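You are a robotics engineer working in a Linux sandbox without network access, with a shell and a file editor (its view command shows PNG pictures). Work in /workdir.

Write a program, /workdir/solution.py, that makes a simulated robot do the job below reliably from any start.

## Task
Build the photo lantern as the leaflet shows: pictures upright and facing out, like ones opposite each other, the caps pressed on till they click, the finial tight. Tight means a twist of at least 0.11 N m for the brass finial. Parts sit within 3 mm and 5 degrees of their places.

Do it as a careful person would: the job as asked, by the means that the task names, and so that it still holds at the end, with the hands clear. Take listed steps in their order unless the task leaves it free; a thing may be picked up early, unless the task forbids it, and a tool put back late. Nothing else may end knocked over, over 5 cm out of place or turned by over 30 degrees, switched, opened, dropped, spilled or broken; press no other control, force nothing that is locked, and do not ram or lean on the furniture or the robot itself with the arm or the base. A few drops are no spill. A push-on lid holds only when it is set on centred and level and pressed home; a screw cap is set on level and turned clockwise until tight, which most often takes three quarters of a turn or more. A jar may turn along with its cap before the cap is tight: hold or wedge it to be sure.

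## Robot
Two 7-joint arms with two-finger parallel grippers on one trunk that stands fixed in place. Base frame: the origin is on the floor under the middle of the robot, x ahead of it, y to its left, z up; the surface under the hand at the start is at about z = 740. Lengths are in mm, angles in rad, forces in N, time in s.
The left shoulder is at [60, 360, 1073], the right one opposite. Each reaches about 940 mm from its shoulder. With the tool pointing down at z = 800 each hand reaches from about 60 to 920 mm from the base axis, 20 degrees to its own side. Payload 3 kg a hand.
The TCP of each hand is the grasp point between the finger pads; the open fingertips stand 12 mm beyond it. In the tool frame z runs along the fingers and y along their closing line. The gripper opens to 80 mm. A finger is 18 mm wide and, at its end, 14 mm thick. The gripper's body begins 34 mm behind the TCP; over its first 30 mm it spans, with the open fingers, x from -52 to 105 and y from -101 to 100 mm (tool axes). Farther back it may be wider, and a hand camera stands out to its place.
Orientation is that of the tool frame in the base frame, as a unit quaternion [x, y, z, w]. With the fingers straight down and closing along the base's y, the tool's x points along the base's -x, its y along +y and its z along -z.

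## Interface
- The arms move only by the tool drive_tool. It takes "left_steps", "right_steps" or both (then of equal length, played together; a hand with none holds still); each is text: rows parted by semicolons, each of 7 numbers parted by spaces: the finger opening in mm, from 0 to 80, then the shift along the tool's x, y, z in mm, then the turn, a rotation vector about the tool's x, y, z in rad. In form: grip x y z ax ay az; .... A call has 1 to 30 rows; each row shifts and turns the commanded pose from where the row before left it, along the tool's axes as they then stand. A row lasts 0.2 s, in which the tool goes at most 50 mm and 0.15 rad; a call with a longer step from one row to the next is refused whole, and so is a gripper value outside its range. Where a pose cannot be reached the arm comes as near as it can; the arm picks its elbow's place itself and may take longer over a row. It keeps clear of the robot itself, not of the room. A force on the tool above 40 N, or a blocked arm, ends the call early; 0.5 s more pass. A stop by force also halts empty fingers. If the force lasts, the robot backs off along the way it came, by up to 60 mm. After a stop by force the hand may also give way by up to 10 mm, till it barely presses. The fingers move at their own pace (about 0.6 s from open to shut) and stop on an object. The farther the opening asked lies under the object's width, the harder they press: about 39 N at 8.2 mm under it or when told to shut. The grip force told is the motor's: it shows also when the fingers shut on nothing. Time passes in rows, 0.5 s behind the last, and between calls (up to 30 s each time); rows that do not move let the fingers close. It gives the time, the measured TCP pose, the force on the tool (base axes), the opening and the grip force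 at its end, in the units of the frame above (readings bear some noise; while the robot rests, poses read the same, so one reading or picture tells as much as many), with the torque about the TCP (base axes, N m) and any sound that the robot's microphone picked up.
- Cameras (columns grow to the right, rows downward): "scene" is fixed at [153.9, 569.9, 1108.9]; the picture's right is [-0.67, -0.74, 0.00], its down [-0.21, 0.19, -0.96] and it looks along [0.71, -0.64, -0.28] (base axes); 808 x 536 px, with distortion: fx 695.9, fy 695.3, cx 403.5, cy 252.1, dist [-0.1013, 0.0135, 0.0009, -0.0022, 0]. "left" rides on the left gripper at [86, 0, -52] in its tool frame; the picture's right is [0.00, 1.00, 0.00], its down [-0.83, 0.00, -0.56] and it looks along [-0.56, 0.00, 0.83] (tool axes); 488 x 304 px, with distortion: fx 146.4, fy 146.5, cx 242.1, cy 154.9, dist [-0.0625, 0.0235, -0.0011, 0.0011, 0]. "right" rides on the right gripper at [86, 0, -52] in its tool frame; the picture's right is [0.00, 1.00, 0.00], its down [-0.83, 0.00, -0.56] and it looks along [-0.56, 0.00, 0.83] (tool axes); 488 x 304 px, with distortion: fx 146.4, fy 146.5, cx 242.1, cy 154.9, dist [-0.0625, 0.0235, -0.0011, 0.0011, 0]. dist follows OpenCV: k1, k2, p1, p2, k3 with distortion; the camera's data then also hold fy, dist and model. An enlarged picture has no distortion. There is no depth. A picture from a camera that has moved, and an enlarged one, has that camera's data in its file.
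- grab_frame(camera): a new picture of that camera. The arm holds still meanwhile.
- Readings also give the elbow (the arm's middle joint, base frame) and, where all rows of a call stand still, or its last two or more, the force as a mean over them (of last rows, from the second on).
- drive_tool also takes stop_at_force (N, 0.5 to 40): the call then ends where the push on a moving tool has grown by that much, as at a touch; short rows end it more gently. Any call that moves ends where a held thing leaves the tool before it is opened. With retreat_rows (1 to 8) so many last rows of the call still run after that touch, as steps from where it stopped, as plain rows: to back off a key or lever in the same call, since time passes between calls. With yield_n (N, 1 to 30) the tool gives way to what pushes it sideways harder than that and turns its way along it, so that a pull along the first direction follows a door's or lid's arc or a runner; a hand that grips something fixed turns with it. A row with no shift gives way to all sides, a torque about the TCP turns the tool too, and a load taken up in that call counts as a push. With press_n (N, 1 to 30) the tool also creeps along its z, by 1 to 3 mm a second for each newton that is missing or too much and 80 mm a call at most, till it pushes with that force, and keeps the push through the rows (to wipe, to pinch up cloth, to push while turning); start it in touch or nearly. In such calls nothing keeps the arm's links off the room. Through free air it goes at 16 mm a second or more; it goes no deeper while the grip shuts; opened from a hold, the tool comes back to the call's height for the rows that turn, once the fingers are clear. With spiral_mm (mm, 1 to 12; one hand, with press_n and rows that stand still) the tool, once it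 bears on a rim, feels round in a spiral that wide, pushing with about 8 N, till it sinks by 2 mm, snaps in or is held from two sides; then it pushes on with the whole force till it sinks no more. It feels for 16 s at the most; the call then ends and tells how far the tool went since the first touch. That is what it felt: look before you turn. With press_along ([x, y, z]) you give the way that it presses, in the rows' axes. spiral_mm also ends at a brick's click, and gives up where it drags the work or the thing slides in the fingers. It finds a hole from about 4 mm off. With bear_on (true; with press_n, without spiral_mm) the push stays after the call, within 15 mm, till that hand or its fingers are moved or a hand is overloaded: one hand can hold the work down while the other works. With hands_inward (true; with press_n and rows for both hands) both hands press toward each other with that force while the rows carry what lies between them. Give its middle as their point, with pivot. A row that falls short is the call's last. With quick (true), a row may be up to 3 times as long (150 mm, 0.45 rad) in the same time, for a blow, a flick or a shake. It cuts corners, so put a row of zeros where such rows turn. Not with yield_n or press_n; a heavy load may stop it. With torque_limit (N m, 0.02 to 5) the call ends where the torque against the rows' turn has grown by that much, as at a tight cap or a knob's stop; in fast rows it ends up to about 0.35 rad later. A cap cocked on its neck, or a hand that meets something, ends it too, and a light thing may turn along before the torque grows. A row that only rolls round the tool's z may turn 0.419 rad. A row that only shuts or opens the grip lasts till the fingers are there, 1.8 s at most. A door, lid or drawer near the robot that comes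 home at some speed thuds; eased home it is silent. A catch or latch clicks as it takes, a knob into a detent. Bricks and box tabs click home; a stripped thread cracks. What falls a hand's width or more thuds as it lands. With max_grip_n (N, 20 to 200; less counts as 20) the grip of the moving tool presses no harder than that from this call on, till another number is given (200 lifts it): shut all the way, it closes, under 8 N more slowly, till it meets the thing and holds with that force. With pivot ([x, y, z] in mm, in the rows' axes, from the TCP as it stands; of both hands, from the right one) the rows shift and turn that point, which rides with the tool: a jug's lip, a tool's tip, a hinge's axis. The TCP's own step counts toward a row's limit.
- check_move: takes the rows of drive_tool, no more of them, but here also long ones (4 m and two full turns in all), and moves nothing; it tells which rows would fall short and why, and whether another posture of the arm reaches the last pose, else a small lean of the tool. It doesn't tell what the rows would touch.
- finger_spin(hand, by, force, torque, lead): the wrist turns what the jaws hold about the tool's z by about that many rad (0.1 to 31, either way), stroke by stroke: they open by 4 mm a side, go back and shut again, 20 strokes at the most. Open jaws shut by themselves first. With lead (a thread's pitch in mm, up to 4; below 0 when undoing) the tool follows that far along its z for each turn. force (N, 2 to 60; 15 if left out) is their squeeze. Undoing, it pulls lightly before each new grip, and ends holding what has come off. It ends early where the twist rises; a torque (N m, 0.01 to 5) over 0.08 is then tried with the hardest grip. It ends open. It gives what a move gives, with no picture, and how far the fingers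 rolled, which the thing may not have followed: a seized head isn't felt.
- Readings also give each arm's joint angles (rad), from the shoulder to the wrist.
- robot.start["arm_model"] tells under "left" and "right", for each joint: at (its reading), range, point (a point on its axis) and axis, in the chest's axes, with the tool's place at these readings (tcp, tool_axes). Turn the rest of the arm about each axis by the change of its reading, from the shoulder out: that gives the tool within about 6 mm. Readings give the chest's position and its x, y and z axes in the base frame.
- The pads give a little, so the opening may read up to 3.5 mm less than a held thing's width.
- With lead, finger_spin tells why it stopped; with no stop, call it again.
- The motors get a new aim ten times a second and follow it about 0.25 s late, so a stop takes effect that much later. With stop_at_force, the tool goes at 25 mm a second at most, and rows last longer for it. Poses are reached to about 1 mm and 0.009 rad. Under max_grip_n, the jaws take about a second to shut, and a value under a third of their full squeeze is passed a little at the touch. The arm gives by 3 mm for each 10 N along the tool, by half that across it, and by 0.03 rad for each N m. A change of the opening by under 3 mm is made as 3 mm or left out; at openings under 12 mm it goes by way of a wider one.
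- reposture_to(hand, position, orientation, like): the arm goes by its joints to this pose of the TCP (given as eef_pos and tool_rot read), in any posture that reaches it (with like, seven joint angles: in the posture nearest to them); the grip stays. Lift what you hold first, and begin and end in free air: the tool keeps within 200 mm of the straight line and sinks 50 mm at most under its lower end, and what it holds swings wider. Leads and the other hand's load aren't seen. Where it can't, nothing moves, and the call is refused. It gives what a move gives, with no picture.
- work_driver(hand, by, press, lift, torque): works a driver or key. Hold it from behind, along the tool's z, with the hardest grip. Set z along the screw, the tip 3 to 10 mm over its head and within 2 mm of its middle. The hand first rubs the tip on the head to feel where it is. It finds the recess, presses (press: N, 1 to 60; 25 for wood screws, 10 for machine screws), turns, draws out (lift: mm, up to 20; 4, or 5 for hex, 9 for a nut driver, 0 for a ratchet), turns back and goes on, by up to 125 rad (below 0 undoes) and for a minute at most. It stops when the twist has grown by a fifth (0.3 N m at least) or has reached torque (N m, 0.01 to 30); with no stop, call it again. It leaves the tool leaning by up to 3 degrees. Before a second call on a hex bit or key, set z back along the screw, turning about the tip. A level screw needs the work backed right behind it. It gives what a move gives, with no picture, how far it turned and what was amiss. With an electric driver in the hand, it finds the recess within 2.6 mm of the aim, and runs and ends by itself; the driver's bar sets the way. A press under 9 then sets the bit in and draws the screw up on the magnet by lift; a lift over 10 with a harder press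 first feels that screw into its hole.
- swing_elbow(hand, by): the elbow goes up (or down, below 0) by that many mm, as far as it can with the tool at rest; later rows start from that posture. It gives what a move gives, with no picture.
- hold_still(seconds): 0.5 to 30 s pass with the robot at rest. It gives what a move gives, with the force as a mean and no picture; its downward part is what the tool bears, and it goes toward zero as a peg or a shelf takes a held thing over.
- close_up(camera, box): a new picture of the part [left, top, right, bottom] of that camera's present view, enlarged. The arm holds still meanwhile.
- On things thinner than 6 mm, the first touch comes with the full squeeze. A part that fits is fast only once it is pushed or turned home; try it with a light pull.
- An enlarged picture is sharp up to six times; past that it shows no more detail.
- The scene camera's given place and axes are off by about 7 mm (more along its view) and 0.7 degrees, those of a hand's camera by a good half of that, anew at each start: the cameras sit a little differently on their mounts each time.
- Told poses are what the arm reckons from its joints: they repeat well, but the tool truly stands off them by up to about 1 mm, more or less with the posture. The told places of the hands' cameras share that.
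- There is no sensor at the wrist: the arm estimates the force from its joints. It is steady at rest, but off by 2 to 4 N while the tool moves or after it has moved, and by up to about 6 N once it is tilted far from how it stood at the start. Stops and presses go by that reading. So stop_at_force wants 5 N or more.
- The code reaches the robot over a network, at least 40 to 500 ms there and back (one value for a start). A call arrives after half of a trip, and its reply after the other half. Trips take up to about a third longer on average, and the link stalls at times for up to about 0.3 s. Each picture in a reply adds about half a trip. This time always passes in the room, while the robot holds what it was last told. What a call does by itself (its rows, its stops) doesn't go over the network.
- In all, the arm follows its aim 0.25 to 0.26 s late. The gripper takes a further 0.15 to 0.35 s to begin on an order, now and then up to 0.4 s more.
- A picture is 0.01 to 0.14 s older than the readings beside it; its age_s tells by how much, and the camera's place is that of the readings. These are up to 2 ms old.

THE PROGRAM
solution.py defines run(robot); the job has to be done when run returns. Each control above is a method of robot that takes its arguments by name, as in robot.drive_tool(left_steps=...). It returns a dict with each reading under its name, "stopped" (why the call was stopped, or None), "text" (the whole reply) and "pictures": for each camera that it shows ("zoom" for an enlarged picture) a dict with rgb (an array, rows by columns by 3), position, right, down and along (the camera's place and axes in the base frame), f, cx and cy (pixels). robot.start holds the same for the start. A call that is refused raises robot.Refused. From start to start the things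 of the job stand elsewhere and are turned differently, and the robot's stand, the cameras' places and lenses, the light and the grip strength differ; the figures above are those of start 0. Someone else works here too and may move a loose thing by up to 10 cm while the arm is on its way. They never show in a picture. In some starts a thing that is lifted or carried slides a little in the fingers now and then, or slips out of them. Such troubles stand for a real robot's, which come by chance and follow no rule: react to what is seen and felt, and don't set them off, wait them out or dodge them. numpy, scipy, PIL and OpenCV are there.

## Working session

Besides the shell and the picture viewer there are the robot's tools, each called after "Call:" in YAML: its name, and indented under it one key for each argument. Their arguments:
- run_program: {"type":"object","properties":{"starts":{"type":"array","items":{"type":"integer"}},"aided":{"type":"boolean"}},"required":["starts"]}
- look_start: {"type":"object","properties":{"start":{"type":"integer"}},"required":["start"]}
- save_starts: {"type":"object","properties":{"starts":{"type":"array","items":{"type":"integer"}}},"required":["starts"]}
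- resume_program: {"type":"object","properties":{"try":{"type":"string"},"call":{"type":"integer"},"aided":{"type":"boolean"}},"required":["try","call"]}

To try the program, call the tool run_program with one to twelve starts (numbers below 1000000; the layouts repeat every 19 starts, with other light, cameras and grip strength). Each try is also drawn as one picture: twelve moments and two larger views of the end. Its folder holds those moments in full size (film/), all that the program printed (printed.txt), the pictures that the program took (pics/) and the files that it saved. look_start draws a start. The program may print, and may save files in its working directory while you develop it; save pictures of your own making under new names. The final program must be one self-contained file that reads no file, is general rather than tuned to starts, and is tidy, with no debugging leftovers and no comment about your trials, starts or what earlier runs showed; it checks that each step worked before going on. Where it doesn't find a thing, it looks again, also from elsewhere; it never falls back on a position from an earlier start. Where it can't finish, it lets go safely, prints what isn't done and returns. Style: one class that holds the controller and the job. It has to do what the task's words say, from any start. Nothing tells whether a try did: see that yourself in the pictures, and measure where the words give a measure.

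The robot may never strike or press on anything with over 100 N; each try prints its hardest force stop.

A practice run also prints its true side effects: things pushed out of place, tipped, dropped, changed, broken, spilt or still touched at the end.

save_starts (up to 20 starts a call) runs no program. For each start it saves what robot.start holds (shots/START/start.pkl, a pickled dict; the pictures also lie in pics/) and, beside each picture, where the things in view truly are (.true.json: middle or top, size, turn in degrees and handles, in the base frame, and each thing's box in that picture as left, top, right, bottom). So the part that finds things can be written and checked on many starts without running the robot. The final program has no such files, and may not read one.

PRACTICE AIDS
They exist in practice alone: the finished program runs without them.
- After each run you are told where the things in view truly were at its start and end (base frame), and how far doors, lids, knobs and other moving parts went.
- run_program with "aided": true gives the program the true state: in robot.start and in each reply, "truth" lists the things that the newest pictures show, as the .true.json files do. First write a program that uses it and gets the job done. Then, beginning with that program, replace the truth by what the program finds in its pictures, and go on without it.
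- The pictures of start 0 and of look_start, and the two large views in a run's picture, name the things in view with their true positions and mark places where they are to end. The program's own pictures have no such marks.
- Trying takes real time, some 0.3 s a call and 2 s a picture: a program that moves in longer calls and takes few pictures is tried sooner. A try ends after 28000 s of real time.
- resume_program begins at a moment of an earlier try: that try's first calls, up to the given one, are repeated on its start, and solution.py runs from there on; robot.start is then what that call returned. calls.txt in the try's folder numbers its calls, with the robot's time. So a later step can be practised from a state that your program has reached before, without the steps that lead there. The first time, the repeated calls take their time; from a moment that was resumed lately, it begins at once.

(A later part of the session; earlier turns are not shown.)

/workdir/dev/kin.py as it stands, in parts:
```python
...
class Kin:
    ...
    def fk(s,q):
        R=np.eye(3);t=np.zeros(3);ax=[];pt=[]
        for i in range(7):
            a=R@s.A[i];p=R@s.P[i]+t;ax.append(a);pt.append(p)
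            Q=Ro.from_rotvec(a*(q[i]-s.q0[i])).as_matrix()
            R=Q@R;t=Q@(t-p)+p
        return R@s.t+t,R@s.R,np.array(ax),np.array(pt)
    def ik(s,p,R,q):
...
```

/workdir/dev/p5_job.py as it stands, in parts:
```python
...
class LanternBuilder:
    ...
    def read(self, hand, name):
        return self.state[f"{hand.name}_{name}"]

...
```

```bash
cd /workdir/dev; cat > /tmp/null.py <<'E'
import pickle,glob,sys,numpy as np
sys.path.insert(0,'/workdir/dev')
from kin import *
np.set_printoptions(precision=2,suppress=True,linewidth=200)
def load(run):
    f=open(open(glob.glob(f'/workdir/runs/{run}*/rec.txt')[0]).read(),'rb');st=pickle.load(f);L=[]
    while True:
        try:n,nm,k,r=pickle.load(f)
        except EOFError:break
        r.pop('pictures',None);L.append((n,nm,k,r))
    return st,L
if __name__=='__main__':
  for run in ('023_start1','023_start5','023_start0'):
    st,L=load(run)
    for h in ('right',):
        K=Kin(st['arm_model'][h]);q=np.array(st[h+'_joint angles'])
        for n,nm,k,r in L:
            if h+'_joint angles' not in r:continue
            q1=np.array(r[h+'_joint angles'])
            if h+'_steps' in k and np.abs(q1-q).max()>0.4 and not r['stopped']:
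                p,R,_,_=K.fk(q);qq=q.copy()
                for row in k[h+'_steps'].split(';'):
                    v=np.array(row.split(),float)
                    for s in (.5,1):qq,e=K.ik(p+R@v[1:4]*s,R@Ro.from_rotvec(v[4:]*s).as_matrix(),qq)
                    p=p+R@v[1:4];R=R@Ro.from_rotvec(v[4:]).as_matrix()
                E=K.fk(qq)[3][3]
                if run=='023_start5':print(n,r[h+'_eef_pos'],'E',r[h+'_elbow'],'pred-true',E-r[h+'_elbow'],'q',q1[[0,1,2,4,6]],(qq-q1)[[0,2,4]])
            q=q1
E
python3 /tmp/null.py
```

```text
62 [628.4, 14.0, 964.9] E [226.0, -258.9, 1336.0] pred-true [ 0.01 -0.71 -0.25] q [ 0.5   0.38  0.1  -0.67  1.14] [-0.    0.   -0.01]
65 [659.8, 34.0, 964.8] E [270.0, -221.9, 1281.0] pred-true [ 0.25 -0.7   0.78] q [ 0.55  0.62  0.09 -0.26  1.62] [-0.    0.01 -0.  ]
68 [689.4, -15.7, 965.1] E [296.1, -266.0, 1277.9] pred-true [ 1.12 -0.54 -0.77] q [ 0.29  0.64  0.28 -0.18  0.6 ] [-0.01  0.01 -0.01]
71 [699.4, -55.9, 964.7] E [305.9, -318.1, 1284.0] pred-true [ 0.02 -1.5   0.11] q [-0.    0.64  0.54 -0.28 -0.9 ] [-0.01  0.01 -0.01]
74 [469.9, -330.2, 1120.0] E [-5.0, -305.1, 1388.1] pred-true [ 1.19 -3.49  1.07] q [-0.34 -0.49  0.36  0.18 -0.08] [ 0.02 -0.02 -0.01]
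94 [620.2, -190.3, 1030.2] E [162.1, -342.0, 1382.8] pred-true [ 0.51 -0.77 -0.2 ] q [-0.3   0.08  0.62 -0.16  0.41] [-0.02  0.02 -0.01]
103 [470.3, -330.5, 1120.6] E [-5.1, -302.0, 1388.1] pred-true [ 0.43 -1.98  0.11] q [-0.37 -0.49  0.39  0.19 -0.1 ] [ 0.01 -0.01 -0.  ]
173 [874.5, -283.1, 899.5] E [374.2, -357.2, 1163.8] pred-true [-0.51 -3.56  0.17] q [-0.07  1.04  0.31 -0.34  0.26] [-0.02  0.04 -0.04]
208 [877.2, -115.0, 899.9] E [375.8, -322.0, 1145.1] pred-true [ 0.76 -2.25 -0.09] q [-0.03  1.14  0.62 -0.91 -2.45] [-0.01  0.02 -0.02]
250 [876.2, -170.5, 900.0] E [366.9, -314.0, 1174.1] pred-true [ 1.11 -3.95 -0.91] q [ 0.08  1.01  0.25 -0.39  0.4 ] [-0.02  0.04 -0.05]
258 [706.7, -46.0, 974.9] E [279.0, -317.2, 1310.9] pred-true [ 0.96  0.23 -0.33] q [ 0.02  0.52  0.47 -0.42  0.3 ] [ 0.  0. -0.]
286 [876.6, -227.4, 899.5] E [370.1, -332.0, 1172.0] pred-true [-0.95 -0.1   2.62] q [ 0.02  1.01  0.26 -0.35  0.4 ] [ 0.   -0.01  0.01]
293 [670.9, 37.3, 974.2] E [282.9, -279.1, 1298.2] pred-true [-0.38  0.98 -0.57] q [ 0.2   0.58  0.46 -0.41  0.41] [ 0.01 -0.01  0.01]
341 [468.4, -329.7, 1119.6] E [-5.8, -329.0, 1390.9] pred-true [-0.1  -0.17  0.5 ] q [-0.18 -0.47  0.23  0.11 -0.02] [-0. -0. -0.]
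357 [664.6, 37.7, 970.7] E [278.0, -278.0, 1302.1] pred-true [ 2.39 -2.43 -1.56] q [ 0.21  0.56  0.44 -0.41  0.42] [-0.02  0.02 -0.02]
385 [470.0, -330.0, 1121.0] E [-4.9, -325.1, 1390.9] pred-true [-0.65  1.41  0.  ] q [-0.21 -0.47  0.25  0.12 -0.03] [-0.01  0.    0.  ]
553 [584.1, -262.8, 898.4] E [210.0, -349.2, 1362.9] pred-true [ 0.2  -1.15 -0.04] q [-0.06  0.23  0.24 -0.09 -1.39] [-0.01  0.01 -0.  ]
560 [682.1, -2.7, 897.6] E [314.9, -265.1, 1254.0] pred-true [-0.61  0.51  0.42] q [ 0.25  0.74  0.34 -0.28 -1.33] [ 0.   -0.01  0.  ]
598 [619.2, -188.8, 1030.8] E [157.1, -331.0, 1383.0] pred-true [0.97 0.15 0.17] q [ 0.19  0.06  0.12 -0.12  0.39] [ 0.01 -0.01  0.  ]
606 [583.0, -8.2, 899.8] E [248.9, -283.0, 1328.0] pred-true [ 1.2  -0.62 -0.63] q [ 0.25  0.43  0.34 -0.11 -0.41] [-0. -0. -0.]
613 [782.5, -5.2, 902.2] E [338.1, -237.1, 1194.0] pred-true [-0.93 -0.04  0.48] q [ 0.38  0.94  0.12 -0.12  0.07] [ 0. -0. -0.]
644 [470.2, -330.0, 1119.6] E [-4.2, -371.0, 1393.0] pred-true [ 0.85 -0.65  0.19] q [ 0.12 -0.45 -0.04 -0.02  0.08] [ 0.01 -0.01 -0.  ]
691 [694.6, -95.6, 908.4] E [290.9, -298.8, 1296.0] pred-true [-1.27  1.67  0.59] q [ 0.21  0.56  0.15  0.37 -1.51] [ 0.01 -0.01  0.01]
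698 [701.1, -43.5, 911.4] E [255.0, -219.0, 1294.0] pred-true [-0.88  0.55  0.25] q [ 0.72  0.58 -0.27  0.3  -0.17] [ 0.   -0.01  0.01]
739 [619.1, -189.9, 1029.8] E [154.9, -321.0, 1382.9] pred-true [0.04 0.59 0.08] q [ 0.72  0.07 -0.42 -0.05  0.34] [ 0.02 -0.03  0.  ]
754 [619.7, -189.3, 1030.0] E [156.0, -322.0, 1383.0] pred-true [-0.72 -0.06  0.09] q [ 0.65  0.07 -0.35 -0.06  0.35] [ 0.02 -0.03  0.  ]
769 [620.1, -189.6, 1030.1] E [157.0, -324.1, 1383.0] pred-true [-0.89  0.45  0.02] q [ 0.57  0.07 -0.27 -0.07  0.35] [ 0.02 -0.02 -0.  ]
776 [469.3, -330.2, 1120.0] E [2.0, -422.1, 1388.0] pred-true [0.68 3.1  1.08] q [ 0.48 -0.49 -0.35 -0.17  0.22] [-0.02  0.01  0.01]
816 [767.1, -150.1, 905.9] E [320.0, -255.9, 1240.0] pred-true [-0.98  4.66 -0.42] q [ 0.45  0.78 -0.21  0.18 -0.78] [ 0.03 -0.04  0.03]
823 [723.1, 16.6, 937.7] E [308.1, -211.9, 1224.1] pred-true [ 0.23  1.78 -0.96] q [ 0.56  0.83 -0.07  0.06 -1.25] [ 0.01 -0.01  0.  ]
850 [642.1, -116.1, 934.2] E [236.0, -265.2, 1331.0] pred-true [ 1.71 -1.45 -0.36] q [ 0.57  0.41 -0.19  0.09 -0.97] [-0.02  0.02 -0.01]
857 [723.4, 17.0, 937.1] E [306.0, -207.8, 1224.1] pred-true [ 0.5   1.28 -1.59] q [ 0.58  0.83 -0.1   0.08 -1.  ] [ 0.01 -0.01  0.01]
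890 [471.6, -330.2, 1120.8] E [-2.9, -358.8, 1394.1] pred-true [-0.87 -0.14 -0.78] q [ 0.03 -0.45  0.04  0.02  0.05] [ 0.  0. -0.]
```

```bash
cd /workdir/dev; cat p1_geo.py p2_shapes.py
```

```text
"""Builds the photo lantern of the leaflet with two arms and three cameras."""
import contextlib
import functools
import itertools
import math
from types import SimpleNamespace as Record

import cv2
import numpy as np
from scipy import ndimage
from scipy.optimize import linear_sum_assignment
from scipy.spatial import KDTree
from scipy.spatial.transform import Rotation

UP = np.array([0.0, 0.0, 1.0])
DEG = math.pi / 180


# ---------------------------------------------------------------- poses

def pose(at=(0, 0, 0), turn=(0, 0, 0)):
    """4x4 pose from a place and a rotation vector."""
    T = np.eye(4)
    T[:3, :3] = cv2.Rodrigues(np.array(turn, float))[0]
    T[:3, 3] = at
    return T


def upright(x, y, z, yaw=0.0):
    return pose((x, y, z), (0, 0, yaw))


def inv(T):
    U = np.eye(4)
    U[:3, :3] = T[:3, :3].T
    U[:3, 3] = -T[:3, :3].T @ T[:3, 3]
    return U


def place(T, points):
    return np.asarray(points, float) @ T[:3, :3].T + T[:3, 3]


def raised(T, height):
    return pose((0, 0, height)) @ T


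def turn_of(T):
    return Rotation.from_matrix(T[:3, :3]).as_rotvec()


def yaw_of(T):
    return math.atan2(T[1, 0], T[0, 0])


def lean_of(T):
    return math.acos(min(1.0, max(-1.0, T[2, 2])))


def gap(A, B):
    """Distance and angle between two poses."""
    D = inv(A) @ B
    return float(np.linalg.norm(D[:3, 3])), float(np.linalg.norm(turn_of(D)))


def wrap(angle, period=2 * math.pi):
    return (angle + period / 2) % period - period / 2


def unit(v):
    v = np.asarray(v, float)
    return v / np.maximum(np.linalg.norm(v, axis=-1, keepdims=True), 1e-9)


def tool_pose(at, yaw=0.0, tilt=0.0):
    """Fingers down, the camera looking along the heading yaw; tilt swings the fingers ahead."""
    return upright(*at, yaw) @ pose(turn=(0, math.pi - tilt, 0))


# ---------------------------------------------------------------- solids and their edges

DARK, PALE, WARM, PLAIN = (-1, 0, 0), (1, 0, 0), (0, 1, 0), (0, 0, 0)


def loft(profile, tone, square=False, at=(0, 0), depth=None, solid=True, rims=None, sides=None):
    """A round or square body from its (z, half width) profile, with the edges a camera sees.

    rims and sides pick the profile's corners and stretches that show as edges (all by default).
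    """
    part = Record(planes=[], cones=[], lines=[], rings=[], walls=[], tone=np.array(tone, np.float32))
    x, y = at

    def corners(z, r):
        return [(x + a * r, y + b * (depth or r), z) for a, b in ((1, 1), (-1, 1), (-1, -1), (1, -1))]

    for i, (z, r) in enumerate(profile):
        if rims is None or i in rims:
            if square:
                c = corners(z, r)
                part.lines += zip(c, c[1:] + c[:1])
            else:
                part.rings.append((x, y, z, r))
    for i, ((z0, r0), (z1, r1)) in enumerate(zip(profile, profile[1:])):
        if z1 <= z0:
            continue
        if sides is None or i in sides:
            if square:
                part.lines += zip(corners(z0, r0), corners(z1, r1))
            else:
                part.walls.append((x, y, z0, r0, z1, r1))
        if solid:
            k = (r1 - r0) / (z1 - z0)
            r = r0 - k * z0
            ky, ry = (0, depth) if depth else (k, r)
            part.planes.append([(0, 0, -1, -z0), (0, 0, 1, z1), (1, 0, -k, r + x), (-1, 0, -k, r - x),
                                (0, 1, -ky, ry + y), (0, -1, -ky, ry - y)])
            part.cones.append((x, y, 1e3, 0) if square else (x, y, r, k))
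    return part


def block(x, y, z, tone=PLAIN, edges=False):
    """A box given by its three spans."""
    shown = None if edges else ()
    return loft([(h, (x[1] - x[0]) / 2) for h in z], tone, True, (sum(x) / 2, sum(y) / 2),
                (y[1] - y[0]) / 2, rims=shown, sides=shown)


def strokes(lines, tone):
    part = loft([], tone)
    part.lines = list(lines)
    return part


def merge(*parts):
    """One part, of the first one's tone."""
    whole = loft([], parts[0].tone)
    for key in ("planes", "cones", "lines", "rings", "walls"):
        setattr(whole, key, [item for part in parts for item in getattr(part, key)])
    return whole


def blocked(parts, eye, points, margin=0.0, reach=1.0):
    """Whether the rays from eye through points meet the parts before reach (1: at the point)."""
    planes = np.array([p for part in parts for p in part.planes], float).reshape(-1, 6, 4)
    cones = np.array([c for part in parts for c in part.cones], float).reshape(-1, 4)
    ray = points - eye
    room = planes[..., 3] - margin - planes[..., :3] @ eye
    rate = (ray @ planes[..., :3].reshape(-1, 3).T).reshape(len(ray), -1, 6)
    t = room / np.where(np.abs(rate) < 1e-9, 1e-9, rate)
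    enter = np.maximum(np.where(rate <= -1e-9, t, 0).max(axis=2), 0)
    leave = np.minimum(np.where(rate > -1e-9, t, reach).min(axis=2), reach)
    off = eye[:2] - cones[:, :2]
    radius = cones[:, 2] - margin + cones[:, 3] * eye[2]
    grow = ray[:, 2:] * cones[:, 3]
    a = (ray[:, :2] ** 2).sum(axis=1)[:, None] - grow ** 2
    b = ray[:, :2] @ off.T - grow * radius
    c = (off ** 2).sum(axis=1) - radius ** 2
    middle = np.clip(-b / np.where(np.abs(a) < 1e-9, 1e-9, a), enter, np.maximum(enter, leave))
    least = np.min([(a * s + 2 * b) * s + c for s in (enter, middle, leave)], axis=0)
    return ((enter < leave) & (least < 0)).any(axis=1)


def edge_points(part, eye, step):
    """Points and directions along a part's edges and along its round walls' outlines."""
    lines = list(part.lines)
    for x, y, z0, r0, z1, r1 in part.walls:
        away = math.hypot(eye[0] - x, eye[1] - y)
        ratio = (r0 + (r1 - r0) * (eye[2] - z0) / (z1 - z0)) / max(away, 1e-6)
        if abs(ratio) < 1:
            for sign in (1, -1):
                a = math.atan2(eye[1] - y, eye[0] - x) + sign * math.acos(ratio)
                lines.append([(x + r * math.cos(a), y + r * math.sin(a), z) for z, r in ((z0, r0), (z1, r1))])
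    points, ways = [np.zeros((0, 3))], [np.zeros((0, 3))]
    for a, b in np.array(lines, float).reshape(-1, 2, 3):
        n = max(1, int(np.linalg.norm(b - a) / step))
        points.append(a + np.outer((np.arange(n) + 0.5) / n, b - a))
        ways.append(np.tile(unit(b - a), (n, 1)))
    for x, y, z, r in part.rings:
        a = np.linspace(0, 2 * math.pi, max(12, int(2 * math.pi * r / step)), endpoint=False)
        points.append(np.c_[x + r * np.cos(a), y + r * np.sin(a), np.full(len(a), z)])
        ways.append(np.c_[-np.sin(a), np.cos(a), np.zeros(len(a))])
    return np.vstack(points), np.vstack(ways)


def outline(shape, eye, step):
    """A shape's edge points seen from eye, their directions, and the colour step expected across each."""
    found = []
    for part in shape:
        points, ways = edge_points(part, eye, step)
        sight = unit(points - eye)
        across = np.cross(sight, ways)
        keep = np.linalg.norm(across, axis=1) > 0.25
        keep &= ~blocked(shape, eye, points - 0.4 * sight, 0.12) if keep.any() else keep
        points, ways, across = points[keep], ways[keep], unit(across[keep])
        if not len(points):
            continue
        side = np.zeros(len(points))
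        keep = np.ones(len(points), bool)
        if part.planes:
            plus, minus, far_plus, far_minus = (blocked([part], eye, points + d * across, reach=9.0)
                                                for d in (0.15, -0.15, 1.2, -1.2))
            side = plus * 1.0 - minus
            keep = (side != 0) | (far_plus & far_minus)
        found.append((points[keep], ways[keep], side[keep, None] * part.tone))
    if not found:
        return np.zeros((0, 3)), np.zeros((0, 3)), np.zeros((0, 3))
    return tuple(np.vstack(column) for column in zip(*found))


# ---------------------------------------------------------------- the kit and the hands (mm)

ROD = 45.0
CORNERS = [(ROD, ROD), (ROD, -ROD), (-ROD, ROD), (-ROD, -ROD)]
DECK, POCKET_FLOOR, ROD_TOP = 24.0, 20.0, 128.0
POST_TOP = POCKET_FLOOR + 92
FRAME_TOP = POST_TOP + 8
NECK_TOP = FRAME_TOP + 38
CAP_TOP = 15.2

SHAPES = {
    "base": [merge(loft([(2, 64), (DECK, 64)], WARM, True, rims=[1]),
                   *[loft([(DECK, 9.75)], WARM, True, at) for at in CORNERS]),
             merge(loft([(DECK, 23.9), (31.3, 23.9)], DARK), loft([(31.3, 19.75)], DARK)),
             *[loft([(DECK, 2.5), (ROD_TOP - 1.5, 2.5), (ROD_TOP, 1.5)], PLAIN, at=at, rims=[2], sides=[0])
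               for at in CORNERS]],
    "light": [loft([(1, 18.9), (21.8, 18.9), (22.4, 18.2)], PALE, rims=[0, 2], sides=[0]),
              loft([(22.5, 2), (28.5, 3.7), (39.5, 0.6)], PLAIN, rims=[], sides=[1])],
    "tube": [merge(loft([(0, 28), (70, 28)], PALE), loft([(70, 24.9)], PALE))],
    "post": [loft([(0, 8.3), (3, 9.1), (89, 9.1), (92, 8.3)], DARK, True, rims=[0, 3])],
    "pane": [block((-1.2, 1.2), (-39.4, 39.4), (0, 86), edges=True)],
    "frame": [merge(*[block(x, y, (0, 8), WARM) for wide, bar in [((-58, 58), (33, 58)), ((-58, 58), (-58, -33))]
                      for x, y in ((wide, bar), (bar, wide))],
                    loft([(0, 58), (8, 58)], WARM, True, solid=False), loft([(8, 33), (0, 33)], WARM, True),
                    *[loft([(8, 3.05)], WARM, at=at) for at in CORNERS])],
    "cap": [loft([(0, 7.4), (12.2, 7.4), (CAP_TOP, 4)], PLAIN)],
    "roof": [merge(loft([(0, 30.5), (2, 32), (7, 32), (7, 36.5), (10.2, 36.5), (30, 11)], DARK, True,
                        rims=[0, 3, 4], sides=[3, 4]),
                   loft([(30, 10.8), (45.2, 10.8)], DARK, rims=[1])),
             loft([(45.2, 2.9), (53.2, 2.9)], PLAIN, rims=[])],
    "finial": [loft([(0, 12), (10.2, 12), (10.2, 9.3), (13.3, 4), (19.2, 7.3), (26.3, 3.7)], PLAIN,
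                    rims=[0, 1, 5], sides=[0, 4])],
    "rail": [block((-18, 18), (-52, 52), (-8, 14))],
    "board": [block((-28, 28), (-28, 28), (-12, 0))],
    "leaflet": [block((0, 2), (-225, 225), (0, 300))],
}
SHAPES["dog"] = SHAPES["hills"] = SHAPES["pane"]
LEAFLET_LEAN = 0.45

CAMERA_MOUNT = pose((86, 0, -52))
CAMERA_MOUNT[:3, :3] = Rotation.from_matrix([[0, -0.8268, -0.5625], [1, 0, 0], [0, -0.5625, 0.8268]]).as_matrix()
FINGER_TIP = 11.5


def hand_boxes(opening):
    """The hand in the tool frame as boxes of x, y and z spans; the first four are the fingers."""
    w = opening / 2
    fingers = [((-x, x), sorted((s * (w + near), s * (w + far))), z) for s in (1, -1)
               for x, near, far, z in ((9, 0, 14.5, (-6, FINGER_TIP)), (10.5, 7, 26, (-34, -6)))]
    return np.array(fingers + [((-21, 21), (-102, 102), (-60, -34)), ((-31, 31), (-102, 102), (-105, -60)),
                               ((-53, -25), (-30, 30), (-97, -52)), ((25, 80), (-6, 6), (-105, -66)),
                               ((72, 108), (-15, 15), (-90, -46)), ((-48, 48), (-48, 48), (-260, -105))], float)


def hand_corners(opening):
    return np.array([corner for box in hand_boxes(opening) for corner in itertools.product(*box)])


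def hand_shape(opening, own_view):
    """What of a hand can hide things from its own camera, or from another one."""
    return [block(*box) for box in hand_boxes(opening)[:4 if own_view else None]]


def finger_marks(opening):
    """The two faces of each dark finger pad that a hand's camera sees, with their clear edges."""
    parts = []
    for s in (1, -1):
        def at(x, y, z):
            return x, s * (opening / 2 + y), z
        front = block((8.75, 8.8), sorted((s * opening / 2, s * (opening / 2 + 9.45))), (-6.3, 9.2), DARK)
        front.lines = [(at(8.8, 9.45, -4.5), at(8.8, 9.45, 8)), (at(8.8, 2, 9.2), at(8.8, 8, 9.2))]
        back = block((-8.1, 8.8), sorted((s * opening / 2, s * (opening / 2 + 8.1))), (-6.3, -6.25), DARK)
        back.lines = [(at(7, 8.1, -6.3), at(-7, 8.1, -6.3)), (at(-8.1, 1.5, -6.3), at(-8.1, 7, -6.3))]
        parts += [front, back]
    return parts


def skin(shape):
    """Points all over a shape's surface, for clearance checks."""
    points = [edge_points(part, np.array([0.0, 0.0, 1e4]), 4.0)[0] for part in shape]
    for part in shape:
        for planes, (x, y, r, k) in zip(np.array(part.planes, float), part.cones):
            z0, z1 = -planes[0, 3], planes[1, 3]
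            step = 4.0 if z1 - z0 < 150 else 12.0
            for z in np.linspace(z0, z1, 2 + int((z1 - z0) / step)):
                if r < 1e3:
                    layer = loft([(z, r + k * z)], PLAIN, at=(x, y))
                else:
                    layer = loft([(z, planes[2, 3] - x - planes[2, 2] * z)], PLAIN, True, (x, y),
                                 planes[4, 3] - y - planes[4, 2] * z)
                points.append(edge_points(layer, None, step + 2)[0])
    return np.vstack(points)


SKINS = {kind: skin(shape) for kind, shape in SHAPES.items()}


def box_distance(boxes, points):
    """Least distance from points to boxes; below zero inside one."""
    if not len(points):
        return math.inf
    outside = np.abs(points[:, None] - boxes.mean(axis=2)) - np.ptp(boxes, axis=2) / 2
    return float((np.linalg.norm(np.maximum(outside, 0), axis=2) + np.minimum(outside.max(axis=2), 0)).min())
```

```bash
cd /workdir/dev; cat p3_fit.py p4_find.py; sed -n 278,305p p5_job.py
```

```text
# ---------------------------------------------------------------- fitting shapes to pictures

def make_view(picture, camera, tool_at=None):
    """An undistorted picture with its camera's told pose and its light, warmth and green channels."""
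    told, tool = pose(picture["position"]), None
    told[:3, :3] = Rotation.from_matrix(np.array([picture[k] for k in ("right", "down", "along")]).T).as_matrix()
    if tool_at is not None:
        tool = told @ inv(CAMERA_MOUNT)
        tool[:3, 3] = tool_at
        told = tool @ CAMERA_MOUNT
    rgb = picture["rgb"].astype(np.float32)
    mix = np.array([[1 / 3, 1 / 3, 1 / 3], [0.5, 0, -0.5], [-0.25, 0.5, -0.25]], np.float32)
    return Record(camera=camera, told=told, T=told, tool=tool, f=picture["f"], rgb=rgb,
                  centre=np.array([picture["cx"], picture["cy"]]), size=np.array(rgb.shape[1::-1]),
                  channels=cv2.GaussianBlur(rgb @ mix.T, (0, 0), 0.8))


def project(view, points):
    """Pixels and depths of points in the base frame."""
    local = place(inv(view.T), points)
    depth = local[..., 2]
    return view.centre + view.f * local[..., :2] / np.maximum(depth, 1.0)[..., None], depth


def sample(image, pixels):
    pixels = pixels.astype(np.float32)
    return cv2.remap(image, pixels[..., 0], pixels[..., 1], cv2.INTER_LINEAR, borderMode=cv2.BORDER_REPLICATE)


def sighting(view, shape, T, moves, others=()):
    """A shape expected at T in a view. moves: (unknown's name, its frame, sign); others may hide it."""
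    return Record(view=view, shape=shape, T=T, moves=list(moves), others=list(others))


def moved(s, values):
    T = s.T
    for name, frame, sign in s.moves:
        step = pose(values[name][:3], values[name][3:])
        T = frame @ (step if sign > 0 else inv(step)) @ inv(frame) @ T
    return pose(T[:3, 3], turn_of(T))


def scan_edges(s, values, radius):
    """How strong an edge the picture shows at each pixel across the shape's expected edges."""
    view, T = s.view, moved(s, values)
    eye = view.T[:3, 3]
    scale = view.f / max(np.linalg.norm(T[:3, 3] - eye), 60.0)
    local, ways, tone = outline(s.shape, place(inv(T), eye), max(0.7, 7 / scale))
    points = place(T, local)
    pixels, depth = project(view, points)
    keep = (depth > 20) & (pixels > 4).all(axis=1) & (pixels < view.size - 5).all(axis=1)
    for shape, U in s.others:
        if keep.any():
            back = inv(U)
            ends = points[keep] - 2.5 * unit(points[keep] - eye)
            keep[keep] = ~blocked(shape, place(back, eye), place(back, ends), -0.3)
    if keep.sum() < 3:
        return None
    local, points, pixels, depth, tone = local[keep], points[keep], pixels[keep], depth[keep], tone[keep]
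    along = unit(project(view, points + 0.1 * ways[keep] @ T[:3, :3].T)[0] - pixels)
    normal = np.c_[-along[:, 1], along[:, 0]]
    reach = np.maximum(radius * view.f / depth, 2.0)
    half = int(min(reach.max(), 120)) + 3
    offsets = np.arange(-half, half + 1)
    line = pixels[:, None] + offsets[None, :, None] * normal[:, None]
    profile = np.mean([sample(view.channels, line + d * along[:, None]) for d in (-2.5, -1.2, 0, 1.2, 2.5)], axis=0)
    slope = np.gradient(profile, axis=1)
    signed = np.maximum((slope * tone[:, None]).sum(axis=2), 0)
    strength = np.where(tone.any(axis=1)[:, None], signed, np.linalg.norm(slope, axis=2))
    return Record(sighting=s, local=local, pixels=pixels, normal=normal, reach=reach, offsets=offsets,
                  strength=strength, scale=view.f / depth, outer=tone.any(axis=1))


def edge_slopes(scan, values, columns):
    """The edges' present offsets in pixels, and how these change with each unknown."""
    s = scan.sighting
    points = place(moved(s, values), scan.local)
    pixels, depth = project(s.view, points)
    ray = (pixels - s.view.centre) / s.view.f
    push = np.c_[scan.normal, -(scan.normal * ray).sum(axis=1)] @ s.view.T[:3, :3].T * (s.view.f / depth)[:, None]
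    J = np.zeros((len(points), 6 * len(columns)))
    for name, frame, sign in s.moves:
        k = 6 * columns.index(name)
        J[:, k:k + 3] += sign * push @ frame[:3, :3]
        J[:, k + 3:k + 6] += sign * np.cross(points - frame[:3, 3], push) @ frame[:3, :3]
    return ((pixels - scan.pixels) * scan.normal).sum(axis=1), J


def pick_edges(scan):
    """For each edge point the offset of the likeliest edge in the picture, and how clear that is."""
    g, rows = scan.strength, np.arange(len(scan.strength))
    peak = (g >= np.roll(g, 1, axis=1)) & (g > np.roll(g, -1, axis=1))
    nearness = scan.offsets / scan.reach[:, None]
    merit = np.where(peak & (np.abs(nearness) <= 1), g / (g + 12) * np.exp(-0.7 * nearness ** 2), 0)
    merit[:, [0, -1]] = 0
    k = np.clip(merit.argmax(axis=1), 1, g.shape[1] - 2)
    before, best, after = g[rows, k - 1], g[rows, k], g[rows, k + 1]
    offset = scan.offsets[k] + np.clip(0.5 * (after - before) / np.maximum(2 * best - before - after, 1e-6), -1, 1)
    return offset, np.where(merit.max(axis=1) > 0, best ** 2 / (best ** 2 + 3.0 ** 2), 0)


def vote(sightings, values, name, spans, radius):
    """Set one unknown to the point of a grid (spans: axis -> (half width, step)) with most edge support."""
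    columns = list(values)
    axes = [np.arange(-int(w / d), int(w / d) + 1) * d for w, d in spans.values()]
    grid = np.array(list(itertools.product(*axes)), np.float32)
    support = np.zeros(len(grid))
    for s in sightings:
        scan = scan_edges(s, values, radius)
        if scan is None:
            continue
        J = edge_slopes(scan, values, columns)[1][:, [6 * columns.index(name) + axis for axis in spans]]
        blur = 0.4 * np.abs(J * [d for _, d in spans.values()]).max(axis=1).mean()
        clear = ndimage.maximum_filter1d(scan.strength / (scan.strength + 8), 1 + 2 * int(blur), axis=1)
        clear = ndimage.gaussian_filter1d(clear, max(blur, 0.7), axis=1)
        some = np.arange(0, len(J), 1 + len(J) // 400)
        k = np.clip(np.rint(grid @ J[some].T).astype(int) - scan.offsets[0], 0, len(scan.offsets) - 1)
        support += clear[some, k].sum(axis=1) * len(J) / len(some)
    values[name][list(spans)] += grid[support.argmax()]


def refine(sightings, values, spreads, radii):
    """Robust least squares of the unknowns (six numbers each, with these prior spreads) on the edges.

    Leaves in each sighting how many edge points it has and what share of them the picture bears out.
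    """
    columns = [name for name in values if any(name == move[0] for s in sightings for move in s.moves)]
    spread = np.maximum(np.concatenate([spreads[name] for name in columns]), 1e-7)
    x = np.concatenate([values[name] for name in columns])
    H = np.eye(len(x))
    for radius in radii:
        scans = [scan for scan in (scan_edges(s, values, radius) for s in sightings) if scan is not None]
        picks = [pick_edges(scan) for scan in scans]
        for s in sightings:
            s.count, s.share = 0, 0.0
        for tolerance in (0.5, 0.3, 0.2):
            H, g = np.eye(len(x)), -x / spread
            for scan, (offset, clarity) in zip(scans, picks):
                now, J = edge_slopes(scan, values, columns)
                miss = offset - now
                weight = clarity / (1 + (miss / np.maximum(tolerance * scan.reach, 0.6)) ** 2) / 2.0 ** 2
                J = J * spread
                H += J.T @ (J * weight[:, None])
                g += J.T @ (miss * weight)
                good = (np.abs(miss) < np.maximum(0.4 * scan.scale, 1.0)) & (clarity > 0.3)
                counted = scan.outer if scan.outer.sum() >= 10 else np.ones(len(good), bool)
                scan.sighting.count, scan.sighting.share = int(counted.sum()), float(good[counted].mean())
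            x = x + np.linalg.solve(H, g) * spread
            values.update({name: x[6 * i:6 * i + 6].copy() for i, name in enumerate(columns)})
    doubt = np.sqrt(np.diag(np.linalg.inv(H))) * spread
    return {name: doubt[6 * i:6 * i + 6] for i, name in enumerate(columns)}


def support_of(sightings):
    total = sum(s.count for s in sightings)
    return sum(s.count * s.share for s in sightings) / total if total >= 12 else 0.0


# ---------------------------------------------------------------- finding things by their colours

WORK_X, WORK_Y, CELL = (530.0, 1060.0), (-470.0, 470.0), 2.0


def circle(r, z, n=8):
    return [(r * math.cos(a), r * math.sin(a), z) for a in np.arange(n) * 2 * math.pi / n]


def square(r, z, along=(-0.8, 0.0, 0.8)):
    return [p for a in along for p in ((r, a * r, z), (-r, a * r, z), (a * r, r, z), (a * r, -r, z))]


def sheet(ys, zs, lean=0.0):
    return [(z * math.sin(lean), y, z * math.cos(lean)) for y in ys for z in zs]


# For each kind: the height of its foot over the table, the turns to try, and where colours are (+) or are not (-).
LOOKS = {
    "base": (0, np.arange(-45, 45, 6), [("wood", 1, square(58, 24) + square(32, 24, [0])), ("dark", 0.5, circle(22, 28)),
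                                       ("wood", -0.7, square(72, 24))]),
    "frame": (8, np.arange(-45, 45, 6), [("wood", 1, square(53, 8) + square(38, 8)), ("wood", -0.6, square(66, 8)),
                                        ("wood", -0.8, square(20, 8))]),
    "roof": (0, np.arange(-45, 45, 6), [("dark", 1, square(31, 12) + square(18, 24)), ("dark", -0.9, square(44, 8))]),
    "post": (12, [0], [("dark", 1, [p for z in (8, 28, 48, 68, 88) for p in circle(4, z, 4)]),
                       ("dark", -0.5, [p for z in (16, 48, 80) for p in circle(20, z)]),
                       ("dark", -0.3, [(0, 0, 110)]), ("wood", 0.5, circle(14, 0))]),
    "cap": (0, [0], [("brass", 1, circle(3.5, 8)), ("brass", -0.8, circle(15, 8)), ("wood", -0.8, circle(18, 8))]),
    "finial": (0, [0], [("brass", 1, circle(9.5, 4) + circle(3, 20, 4)), ("wood", -0.8, circle(26, 8))]),
    "light": (0, [0], [("pale", 1, circle(15, 22) + circle(9, 22)), ("pale", -0.9, circle(30, 16))]),
    "tube": (0, [0], [("pale", 1, circle(26.5, 70, 16)), ("pale", -0.6, circle(35, 70, 16)), ("wood", -1, circle(18, 40)),
                      ("pale", -0.3, circle(19, 70))]),
    "hills": (8, np.arange(-42, 43, 7), [("sky", 0.5, sheet((-35, 0, 20, 35), (72, 82))),
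                                        ("green", 0.5, sheet((-35, -12, 12, 35), (20, 32))),
                                        ("sky", -0.4, sheet((-45, 45), (64, 80)) + sheet((-20, 20), [94])),
                                        ("green", -0.4, sheet((-45, 45), (20, 32)) + sheet((-20, 20), [8]))]),
    "dog": (8, np.arange(-42, 43, 7), [("pink", 0.7, sheet([-36], (64, 72, 82)) + sheet((-24, -12, 0, 36), [84])),
                                      ("dark", 0.3, sheet((-32, 34), (24, 40))), ("pale", 0.2, sheet((-8, 4), (20, 32))),
                                      ("pink", -0.5, sheet((-45, 45), (64, 80)) + sheet((-20, 20), [94]))]),
    "leaflet": (0, np.arange(-20, 21, 4), [("pale", 1, sheet(range(-200, 201, 25), (5, 12, 40), LEAFLET_LEAN)),
                                          ("pale", -1, sheet(range(-200, 201, 25), [-10], 1.5)),
                                          ("pale", -0.3, sheet((-225, 225), (12, 40), LEAFLET_LEAN))]),
}


def colour_plan(views, table, masks):
    """Views from one place, laid on the table's plane and told apart by colour against the table's own.

    The fingers are left out, and so is what lies behind each set of points in masks.
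    """
    origin, size = np.array([WORK_X[0] - 80, WORK_Y[0] - 180]), (650, 400)
    y, x = np.meshgrid(np.arange(size[0]) * CELL + origin[1], np.arange(size[1]) * CELL + origin[0])
    ground = np.stack([x, y, np.full_like(x, table)], axis=-1)
    total, weight = np.zeros(x.shape + (3,)), np.zeros(x.shape)
    for view in views:
        free = np.ones(view.rgb.shape[:2], np.float32)
        fingers = [place(view.tool, list(itertools.product(*box))) for box in hand_boxes(view.opening)[:4]]
        for points in fingers + masks:
            pixels, depth = project(view, points)
            if depth.min() > 10:
                cv2.fillConvexPoly(free, cv2.convexHull(pixels.astype(np.int32)), 0.0)
        pixels, depth = project(view, ground)
        inside = (depth > 20) & (pixels > 1).all(axis=2) & (pixels < view.size - 2).all(axis=2)
        share = inside * sample(free, pixels) * view.f ** 2
        total += share[..., None] * sample(cv2.GaussianBlur(view.rgb, (0, 0), 0.7), pixels)
        weight += share
    seen = weight > 1
    rgb = total / np.maximum(weight, 1)[..., None]
    top = seen & (x > 570) & (x < 920) & (np.abs(y) < 400)
    top = rgb[top if top.sum() > 500 else seen] + 1
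    grey = top.mean(axis=1, keepdims=True)
    rgb = rgb / (np.median(top / grey, axis=0) * np.median(grey))
    r, g, b = np.moveaxis(rgb, 2, 0)
    light, whole = rgb.mean(axis=2), rgb.sum(axis=2) + 0.3
    warmth, greenness = (r - b) / whole, (g - (r + b) / 2) / whole

    def above(value, low, high):
        return np.clip((value - low) / (high - low), 0, 1)

    maps = dict(wood=above(warmth, 0.10, 0.18) * above(greenness, -0.06, -0.03) * above((r - g) / whole, 0.0, 0.03),
                brass=above((g - b) / whole, 0.11, 0.18) * above((r - g) / whole, 0.0, 0.03),
                dark=above(-light, -0.72, -0.55) * above(-np.abs(warmth), -0.2, -0.12),
                pale=above(light, 1.15, 1.4) * above(-np.abs(warmth), -0.16, -0.1),
                green=above(greenness, 0.05, 0.1) * above((g - r) / whole, 0.0, 0.04),
                sky=above(-warmth, 0.03, 0.08) * above(light, 0.7, 0.9),
                pink=above((r - g) / whole, 0.04, 0.08) * above(-(g - b) / whole, -0.06, -0.03),
                seen=1.0)
    return Record(views=views, eye=views[0].T[:3, 3], table=table, origin=origin,
                  maps={name: (share * seen).astype(np.float32) for name, share in maps.items()})


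def propose(plans, kind, count):
    """The likeliest places of a kind of thing in some colour plans, as (score, pose); near views count most."""
    foot, turns, probes = LOOKS[kind]
    pad = 120
    nx, ny = (int((span[1] - span[0]) / CELL) for span in (WORK_X, WORK_Y))
    corner = np.array([WORK_X[0], WORK_Y[0]])
    cells = corner + CELL * np.moveaxis(np.indices((nx + 2 * pad, ny + 2 * pad)) - pad, 0, 2)
    nearness = [((((cells - plan.eye[:2]) / 300) ** 2).sum(axis=2) + 1).astype(np.float32) ** -1.5 for plan in plans]

    def lifted(plan, colour, z):
        k = (plan.eye[2] - plan.table) / max(plan.eye[2] - plan.table - z, 20.0)
        shift = (plan.eye[:2] + k * (corner - pad * CELL - plan.eye[:2]) - plan.origin) / CELL
        return cv2.warpAffine(plan.maps[colour], np.array([[k, 0, shift[1]], [0, k, shift[0]]]),
                              cells.shape[1::-1], flags=cv2.INTER_LINEAR | cv2.WARP_INVERSE_MAP)

    @functools.lru_cache(64)
    def level(colour, z):
        shown, seen = (sum(w * lifted(plan, c, z) for plan, w in zip(plans, nearness)) for c in (colour, "seen"))
        return shown / (seen + 1e-4)

    best, best_turn = np.full((nx, ny), -9.0, np.float32), np.zeros((nx, ny))
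    for turn in np.array(turns) * DEG:
        score = np.zeros((nx, ny), np.float32)
        for colour, weight, points in probes:
            for x, y, z in place(upright(0, 0, foot, turn), points):
                i, j = pad + round(x / CELL), pad + round(y / CELL)
                score += weight / len(points) * level(colour, 2 * round(z / 2))[i:i + nx, j:j + ny]
        best_turn[score > best] = turn
        best = np.maximum(best, score)
    best = cv2.GaussianBlur(best, (0, 0), 0.8)
    found = []
    while len(found) < count and best.max() > 0.2:
        i, j = np.unravel_index(best.argmax(), best.shape)
        found.append((float(best[i, j]), upright(*cells[pad + i, pad + j], plans[0].table + foot, best_turn[i, j])))
        cv2.circle(best, (int(j), int(i)), int(max(np.abs(SKINS[kind][:, :2]).max() * 0.8, 20) / CELL), -9.0, -1)
    return found


            if len(free) == 1:
                self.park(self.other(hand))
            hand.grip = 80.0
            across = side * y if hand.side == side else side * 40
            self.travel(hand, tool_pose((x, across, self.table + 290), tilt=12 * DEG))
            views = [self.snap(hand.name, [(ahead, across + aside, self.table + 20)], margin)
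                     for ahead, margin in ((650, 135), (880, 135)) for aside in (-250, 0, 230)]
            plans.append(colour_plan(views, self.table, self.known_to_be_in_the_way()))
        return plans

    def known_to_be_in_the_way(self):
        """Points all over the lantern's parts and the hands' loads, which aren't to be taken for loose things."""
        return [place(thing.T, SKINS[thing.kind]) for thing in self.things
                if thing.seat is not None or any(thing is hand.load for hand in self.hands)]

    def find(self, kind, plans, count):
        """Add up to count things of a kind, at the best places in the plans that nothing else takes."""
        views = [view for plan in plans for view in plan.views]
        found = []
        for score, T in propose(plans, kind, count + 6):
            thing = item(kind, T)
            if score > KIT[kind].score and not self.taken(thing, found):
                thing.T, support = self.locate(thing, views, 8, 0.8 if kind == "post" else 0.12)
                thing.merit = score + support * (kind not in ("cap", "finial"))
                if support > 0.5 or kind != "frame":
                    found.append(thing)
        self.things += sorted(found, key=lambda thing: -thing.merit)[:count]
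```

```bash
cd /workdir/runs; grep -E "REPORT|PLAN|WAY|locate<|confirm" 023_start15/log.txt | awk '/PLAN dog|WAY/{f=1} f' | cut -c1-210 | head -60; grep STOCK 023_start15/log.txt | sed -E 's/ (post|cap|finial|frame|roof|tube|light)\([^)]*\)//g' | head -6
```

```text
WAY [-40.57  10.87   0.  ] 757.8211504863654
  fit60 locate<follow 0.99 l0.99/90 thing=[  3.04  -0.13  -0.01   0.   -27.83   3.7 ]
  fit61 locate<follow 0.83 l0.84/90 l0.82/65 thing=[-0.24  0.1   0.2  -0.   -1.29 -4.35]
  fit62 locate<follow 0.93 l0.98/90 l0.80/66 l1.00/63 thing=[ 0.1  -0.07  0.06 -0.   -0.19 -0.79]
PLAN dog left cost 9.3 from [769.9  271.42 748.71] seat [45. -0. 24.] tilt 20 spot [  0.   -18.    86.88] yaw 82>-86 stretch 627 703 lean -1 (6.9s)
  fit63 locate<follow 0.95 l0.95/84 thing=[  2.54  -0.29  -0.03  -0.   -30.83   8.67]
  fit64 locate<follow 0.96 l0.95/84 l0.97/92 thing=[ 0.1   0.21 -0.   -0.   -1.65  6.37]
  fit65 locate<follow 0.96 l0.95/84 l0.98/96 l0.96/90 thing=[-0.02  0.   -0.02 -0.    0.52 -0.58]
  fit70 measure<confirm 1.00 l1.00/23 l1.00/17 s1.00/68 s0.98/42 l1.00/33 l1.00/33 s1.00/14 s1.00/24 base=[-0.12 -0.33  0.15 -0.05 -0.12 -0.08] part=[-0.72  0.01  0.56 -0.4   1.2  -5.78] scene=[-0.8   0.28 -0.0
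  off<confirm 0.90 0.40 5.8
PLAN dog left cost 10.0 from [842.48 149.5  748.73] seat [-45.   0.  24.] tilt 10 spot [ 0.   18.   85.89] yaw -97>-86 stretch 701 638 lean 5 (0.6s)
  fit71 locate<follow 0.97 l0.97/91 thing=[  4.82   0.2   -0.01   0.   -50.52  11.74]
  fit72 locate<follow 0.98 l0.97/91 l0.99/106 thing=[ 0.1   0.04  0.13 -0.   -4.31 -3.43]
  fit73 locate<follow 0.95 l0.97/94 l0.99/105 l0.90/88 thing=[ 0.04 -0.01  0.11 -0.   -1.01  0.09]
  fit77 measure<confirm 0.98 l1.00/31 l1.00/22 s0.96/113 s0.97/74 l1.00/11 l1.00/20 s1.00/22 s1.00/14 base=[-0.06 -0.05 -0.13  0.02 -0.03  0.12] part=[ 0.98 -0.    0.54  0.27 -0.06 -3.79] scene=[-1.06  0.54  0.
  off<confirm 1.04 0.67 3.9
PLAN hills left cost 5.9 from [757.31 161.25 748.73] seat [ -0. -45.  24.] tilt 10 spot [ 0.   18.   85.89] yaw -97>4 stretch 629 685 lean 1 (1.3s)
  fit78 locate<follow 0.26 l0.26/88 thing=[   6.82   -3.84    0.02   -0.     23.68 -110.65]
REPORT Setback: the hills is not where it was. | call 403
PLAN hills left cost 13.4 from [869.55 259.39 748.73] seat [ -0. -45.  24.] tilt 10 spot [ 0.   18.   85.89] yaw -95>4 stretch 705 684 lean 8 (1.3s)
  fit79 locate<follow 0.99 l0.99/94 thing=[-3.02 -0.94 -0.01 -0.   35.07 13.13]
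  fit80 locate<follow 0.90 l0.97/94 l0.84/95 thing=[-0.47  0.33  0.1   0.    3.26  2.42]
  fit81 locate<follow 0.86 l0.97/94 l0.78/96 l0.84/93 thing=[ 0.19 -0.17  0.   -0.   -1.15 -1.63]
  fit85 measure<confirm 1.00 l1.00/30 l1.00/22 s1.00/46 s1.00/28 l1.00/14 l1.00/22 s1.00/19 s1.00/14 base=[ 0.33 -0.08  0.    0.23  0.17  1.05] part=[-0.04 -0.    0.57  1.22 -0.08 12.36] scene=[-0.85  0.39  0.1
  off<confirm 0.39 0.58 11.4
PLAN hills left cost 5.9 from [767.08 158.58 748.77] seat [ 0. 45. 24.] tilt -10 spot [  0.   -18.    85.89] yaw -98>-176 stretch 663 636 lean -1 (0.3s)
  fit86 locate<follow 0.32 l0.32/79 thing=[-8.49  1.14 -0.01 -0.    5.63 22.8 ]
REPORT Setback: the hills is not where it was. | call 458
PLAN hills left cost 5.9 from [781.17 153.84 748.73] seat [ 0. 45. 24.] tilt -10 spot [  0.   -18.    85.89] yaw -97>-176 stretch 674 635 lean -0 (0.3s)
  fit87 locate<follow 0.80 l0.80/91 thing=[-0.62 -1.41 -0.05 -0.    9.29 45.66]
  fit88 locate<follow 0.91 l0.88/88 l0.97/58 thing=[-0.8   0.76  0.01  0.    8.6  -4.01]
  fit89 locate<follow 0.95 l0.93/87 l0.95/64 l0.96/53 thing=[-0.1   0.02 -0.02  0.    1.77 -1.14]
  fit93 measure<confirm 0.74 l0.65/40 l0.64/28 s0.55/92 s0.53/55 l1.00/28 l1.00/48 s1.00/28 s1.00/30 base=[ 0.07  0.16  0.09 -0.17 -0.13  0.72] part=[ 0.63 -0.   -0.16 -0.73 -2.03 -1.96] scene=[-0.52 -0.44 -0.2
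  fit94 measure<confirm 0.87 l0.62/42 l0.76/29 s0.83/142 s0.91/86 l1.00/28 l1.00/48 s1.00/28 s1.00/30 base=[ 0.08  0.17  0.07 -0.19 -0.05  0.55] part=[ 0.6  -8.26  0.66 -2.68 -1.34 -1.18] scene=[-0.88  0.12  0.
  off<confirm 8.35 0.59 3.4
REPORT Setback: the hills does not sit in its seat. | call 511
REPORT Setback: a hills is not to be seen. | call 555
REPORT Setback: a hills is not to be seen. | call 597
REPORT Setback: a hills is not to be seen. | call 639
REPORT Setback: a hills is not to be seen. | call 681
REPORT Setback: a hills is not to be seen. | call 723
REPORT Not built in: 1 hills, 1 frame, 4 cap, 1 roof, 1 finial. | call 725
STOCK base(765,3,741,4|0.00) leaflet(974,8,740,-4|0.00) dog(813,263,749,-7|1.68) dog(884,141,749,-7|1.30) hills(897,251,749,-9|1.65) hills(796,151,749,-7|1.54)
STOCK base(765,3,741,4|0.00) leaflet(974,8,740,-4|0.00) dog(770,271,749,-8|1.42) dog(842,150,749,-8|1.41) hills(857,260,749,-8|1.67) hills(757,161,749,-7|1.59)
STOCK base(765,2,741,4|0.00) leaflet(974,8,740,-4|0.00) dog(811,6,766,-176|1.42) dog(722,-1,766,4|1.41) hills(870,259,749,-7|1.90) hills(767,159,749,-8|1.67)
STOCK base(765,2,741,4|0.00) leaflet(974,8,740,-4|0.00) dog(811,6,766,-176|1.42) dog(722,-1,766,4|1.41) hills(768,-43,766,95|1.90) hills(781,154,749,-7|1.66)
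STOCK base(765,2,741,4|0.00) leaflet(974,8,740,-4|0.00) dog(811,6,766,-176|1.42) dog(721,-1,766,4|1.41) hills(768,-43,766,95|1.90)
STOCK base(765,2,742,4|0.00) leaflet(974,8,740,-4|0.00) dog(811,6,766,-176|1.42) dog(722,-1,766,4|1.41) hills(768,-43,766,95|1.90)
```

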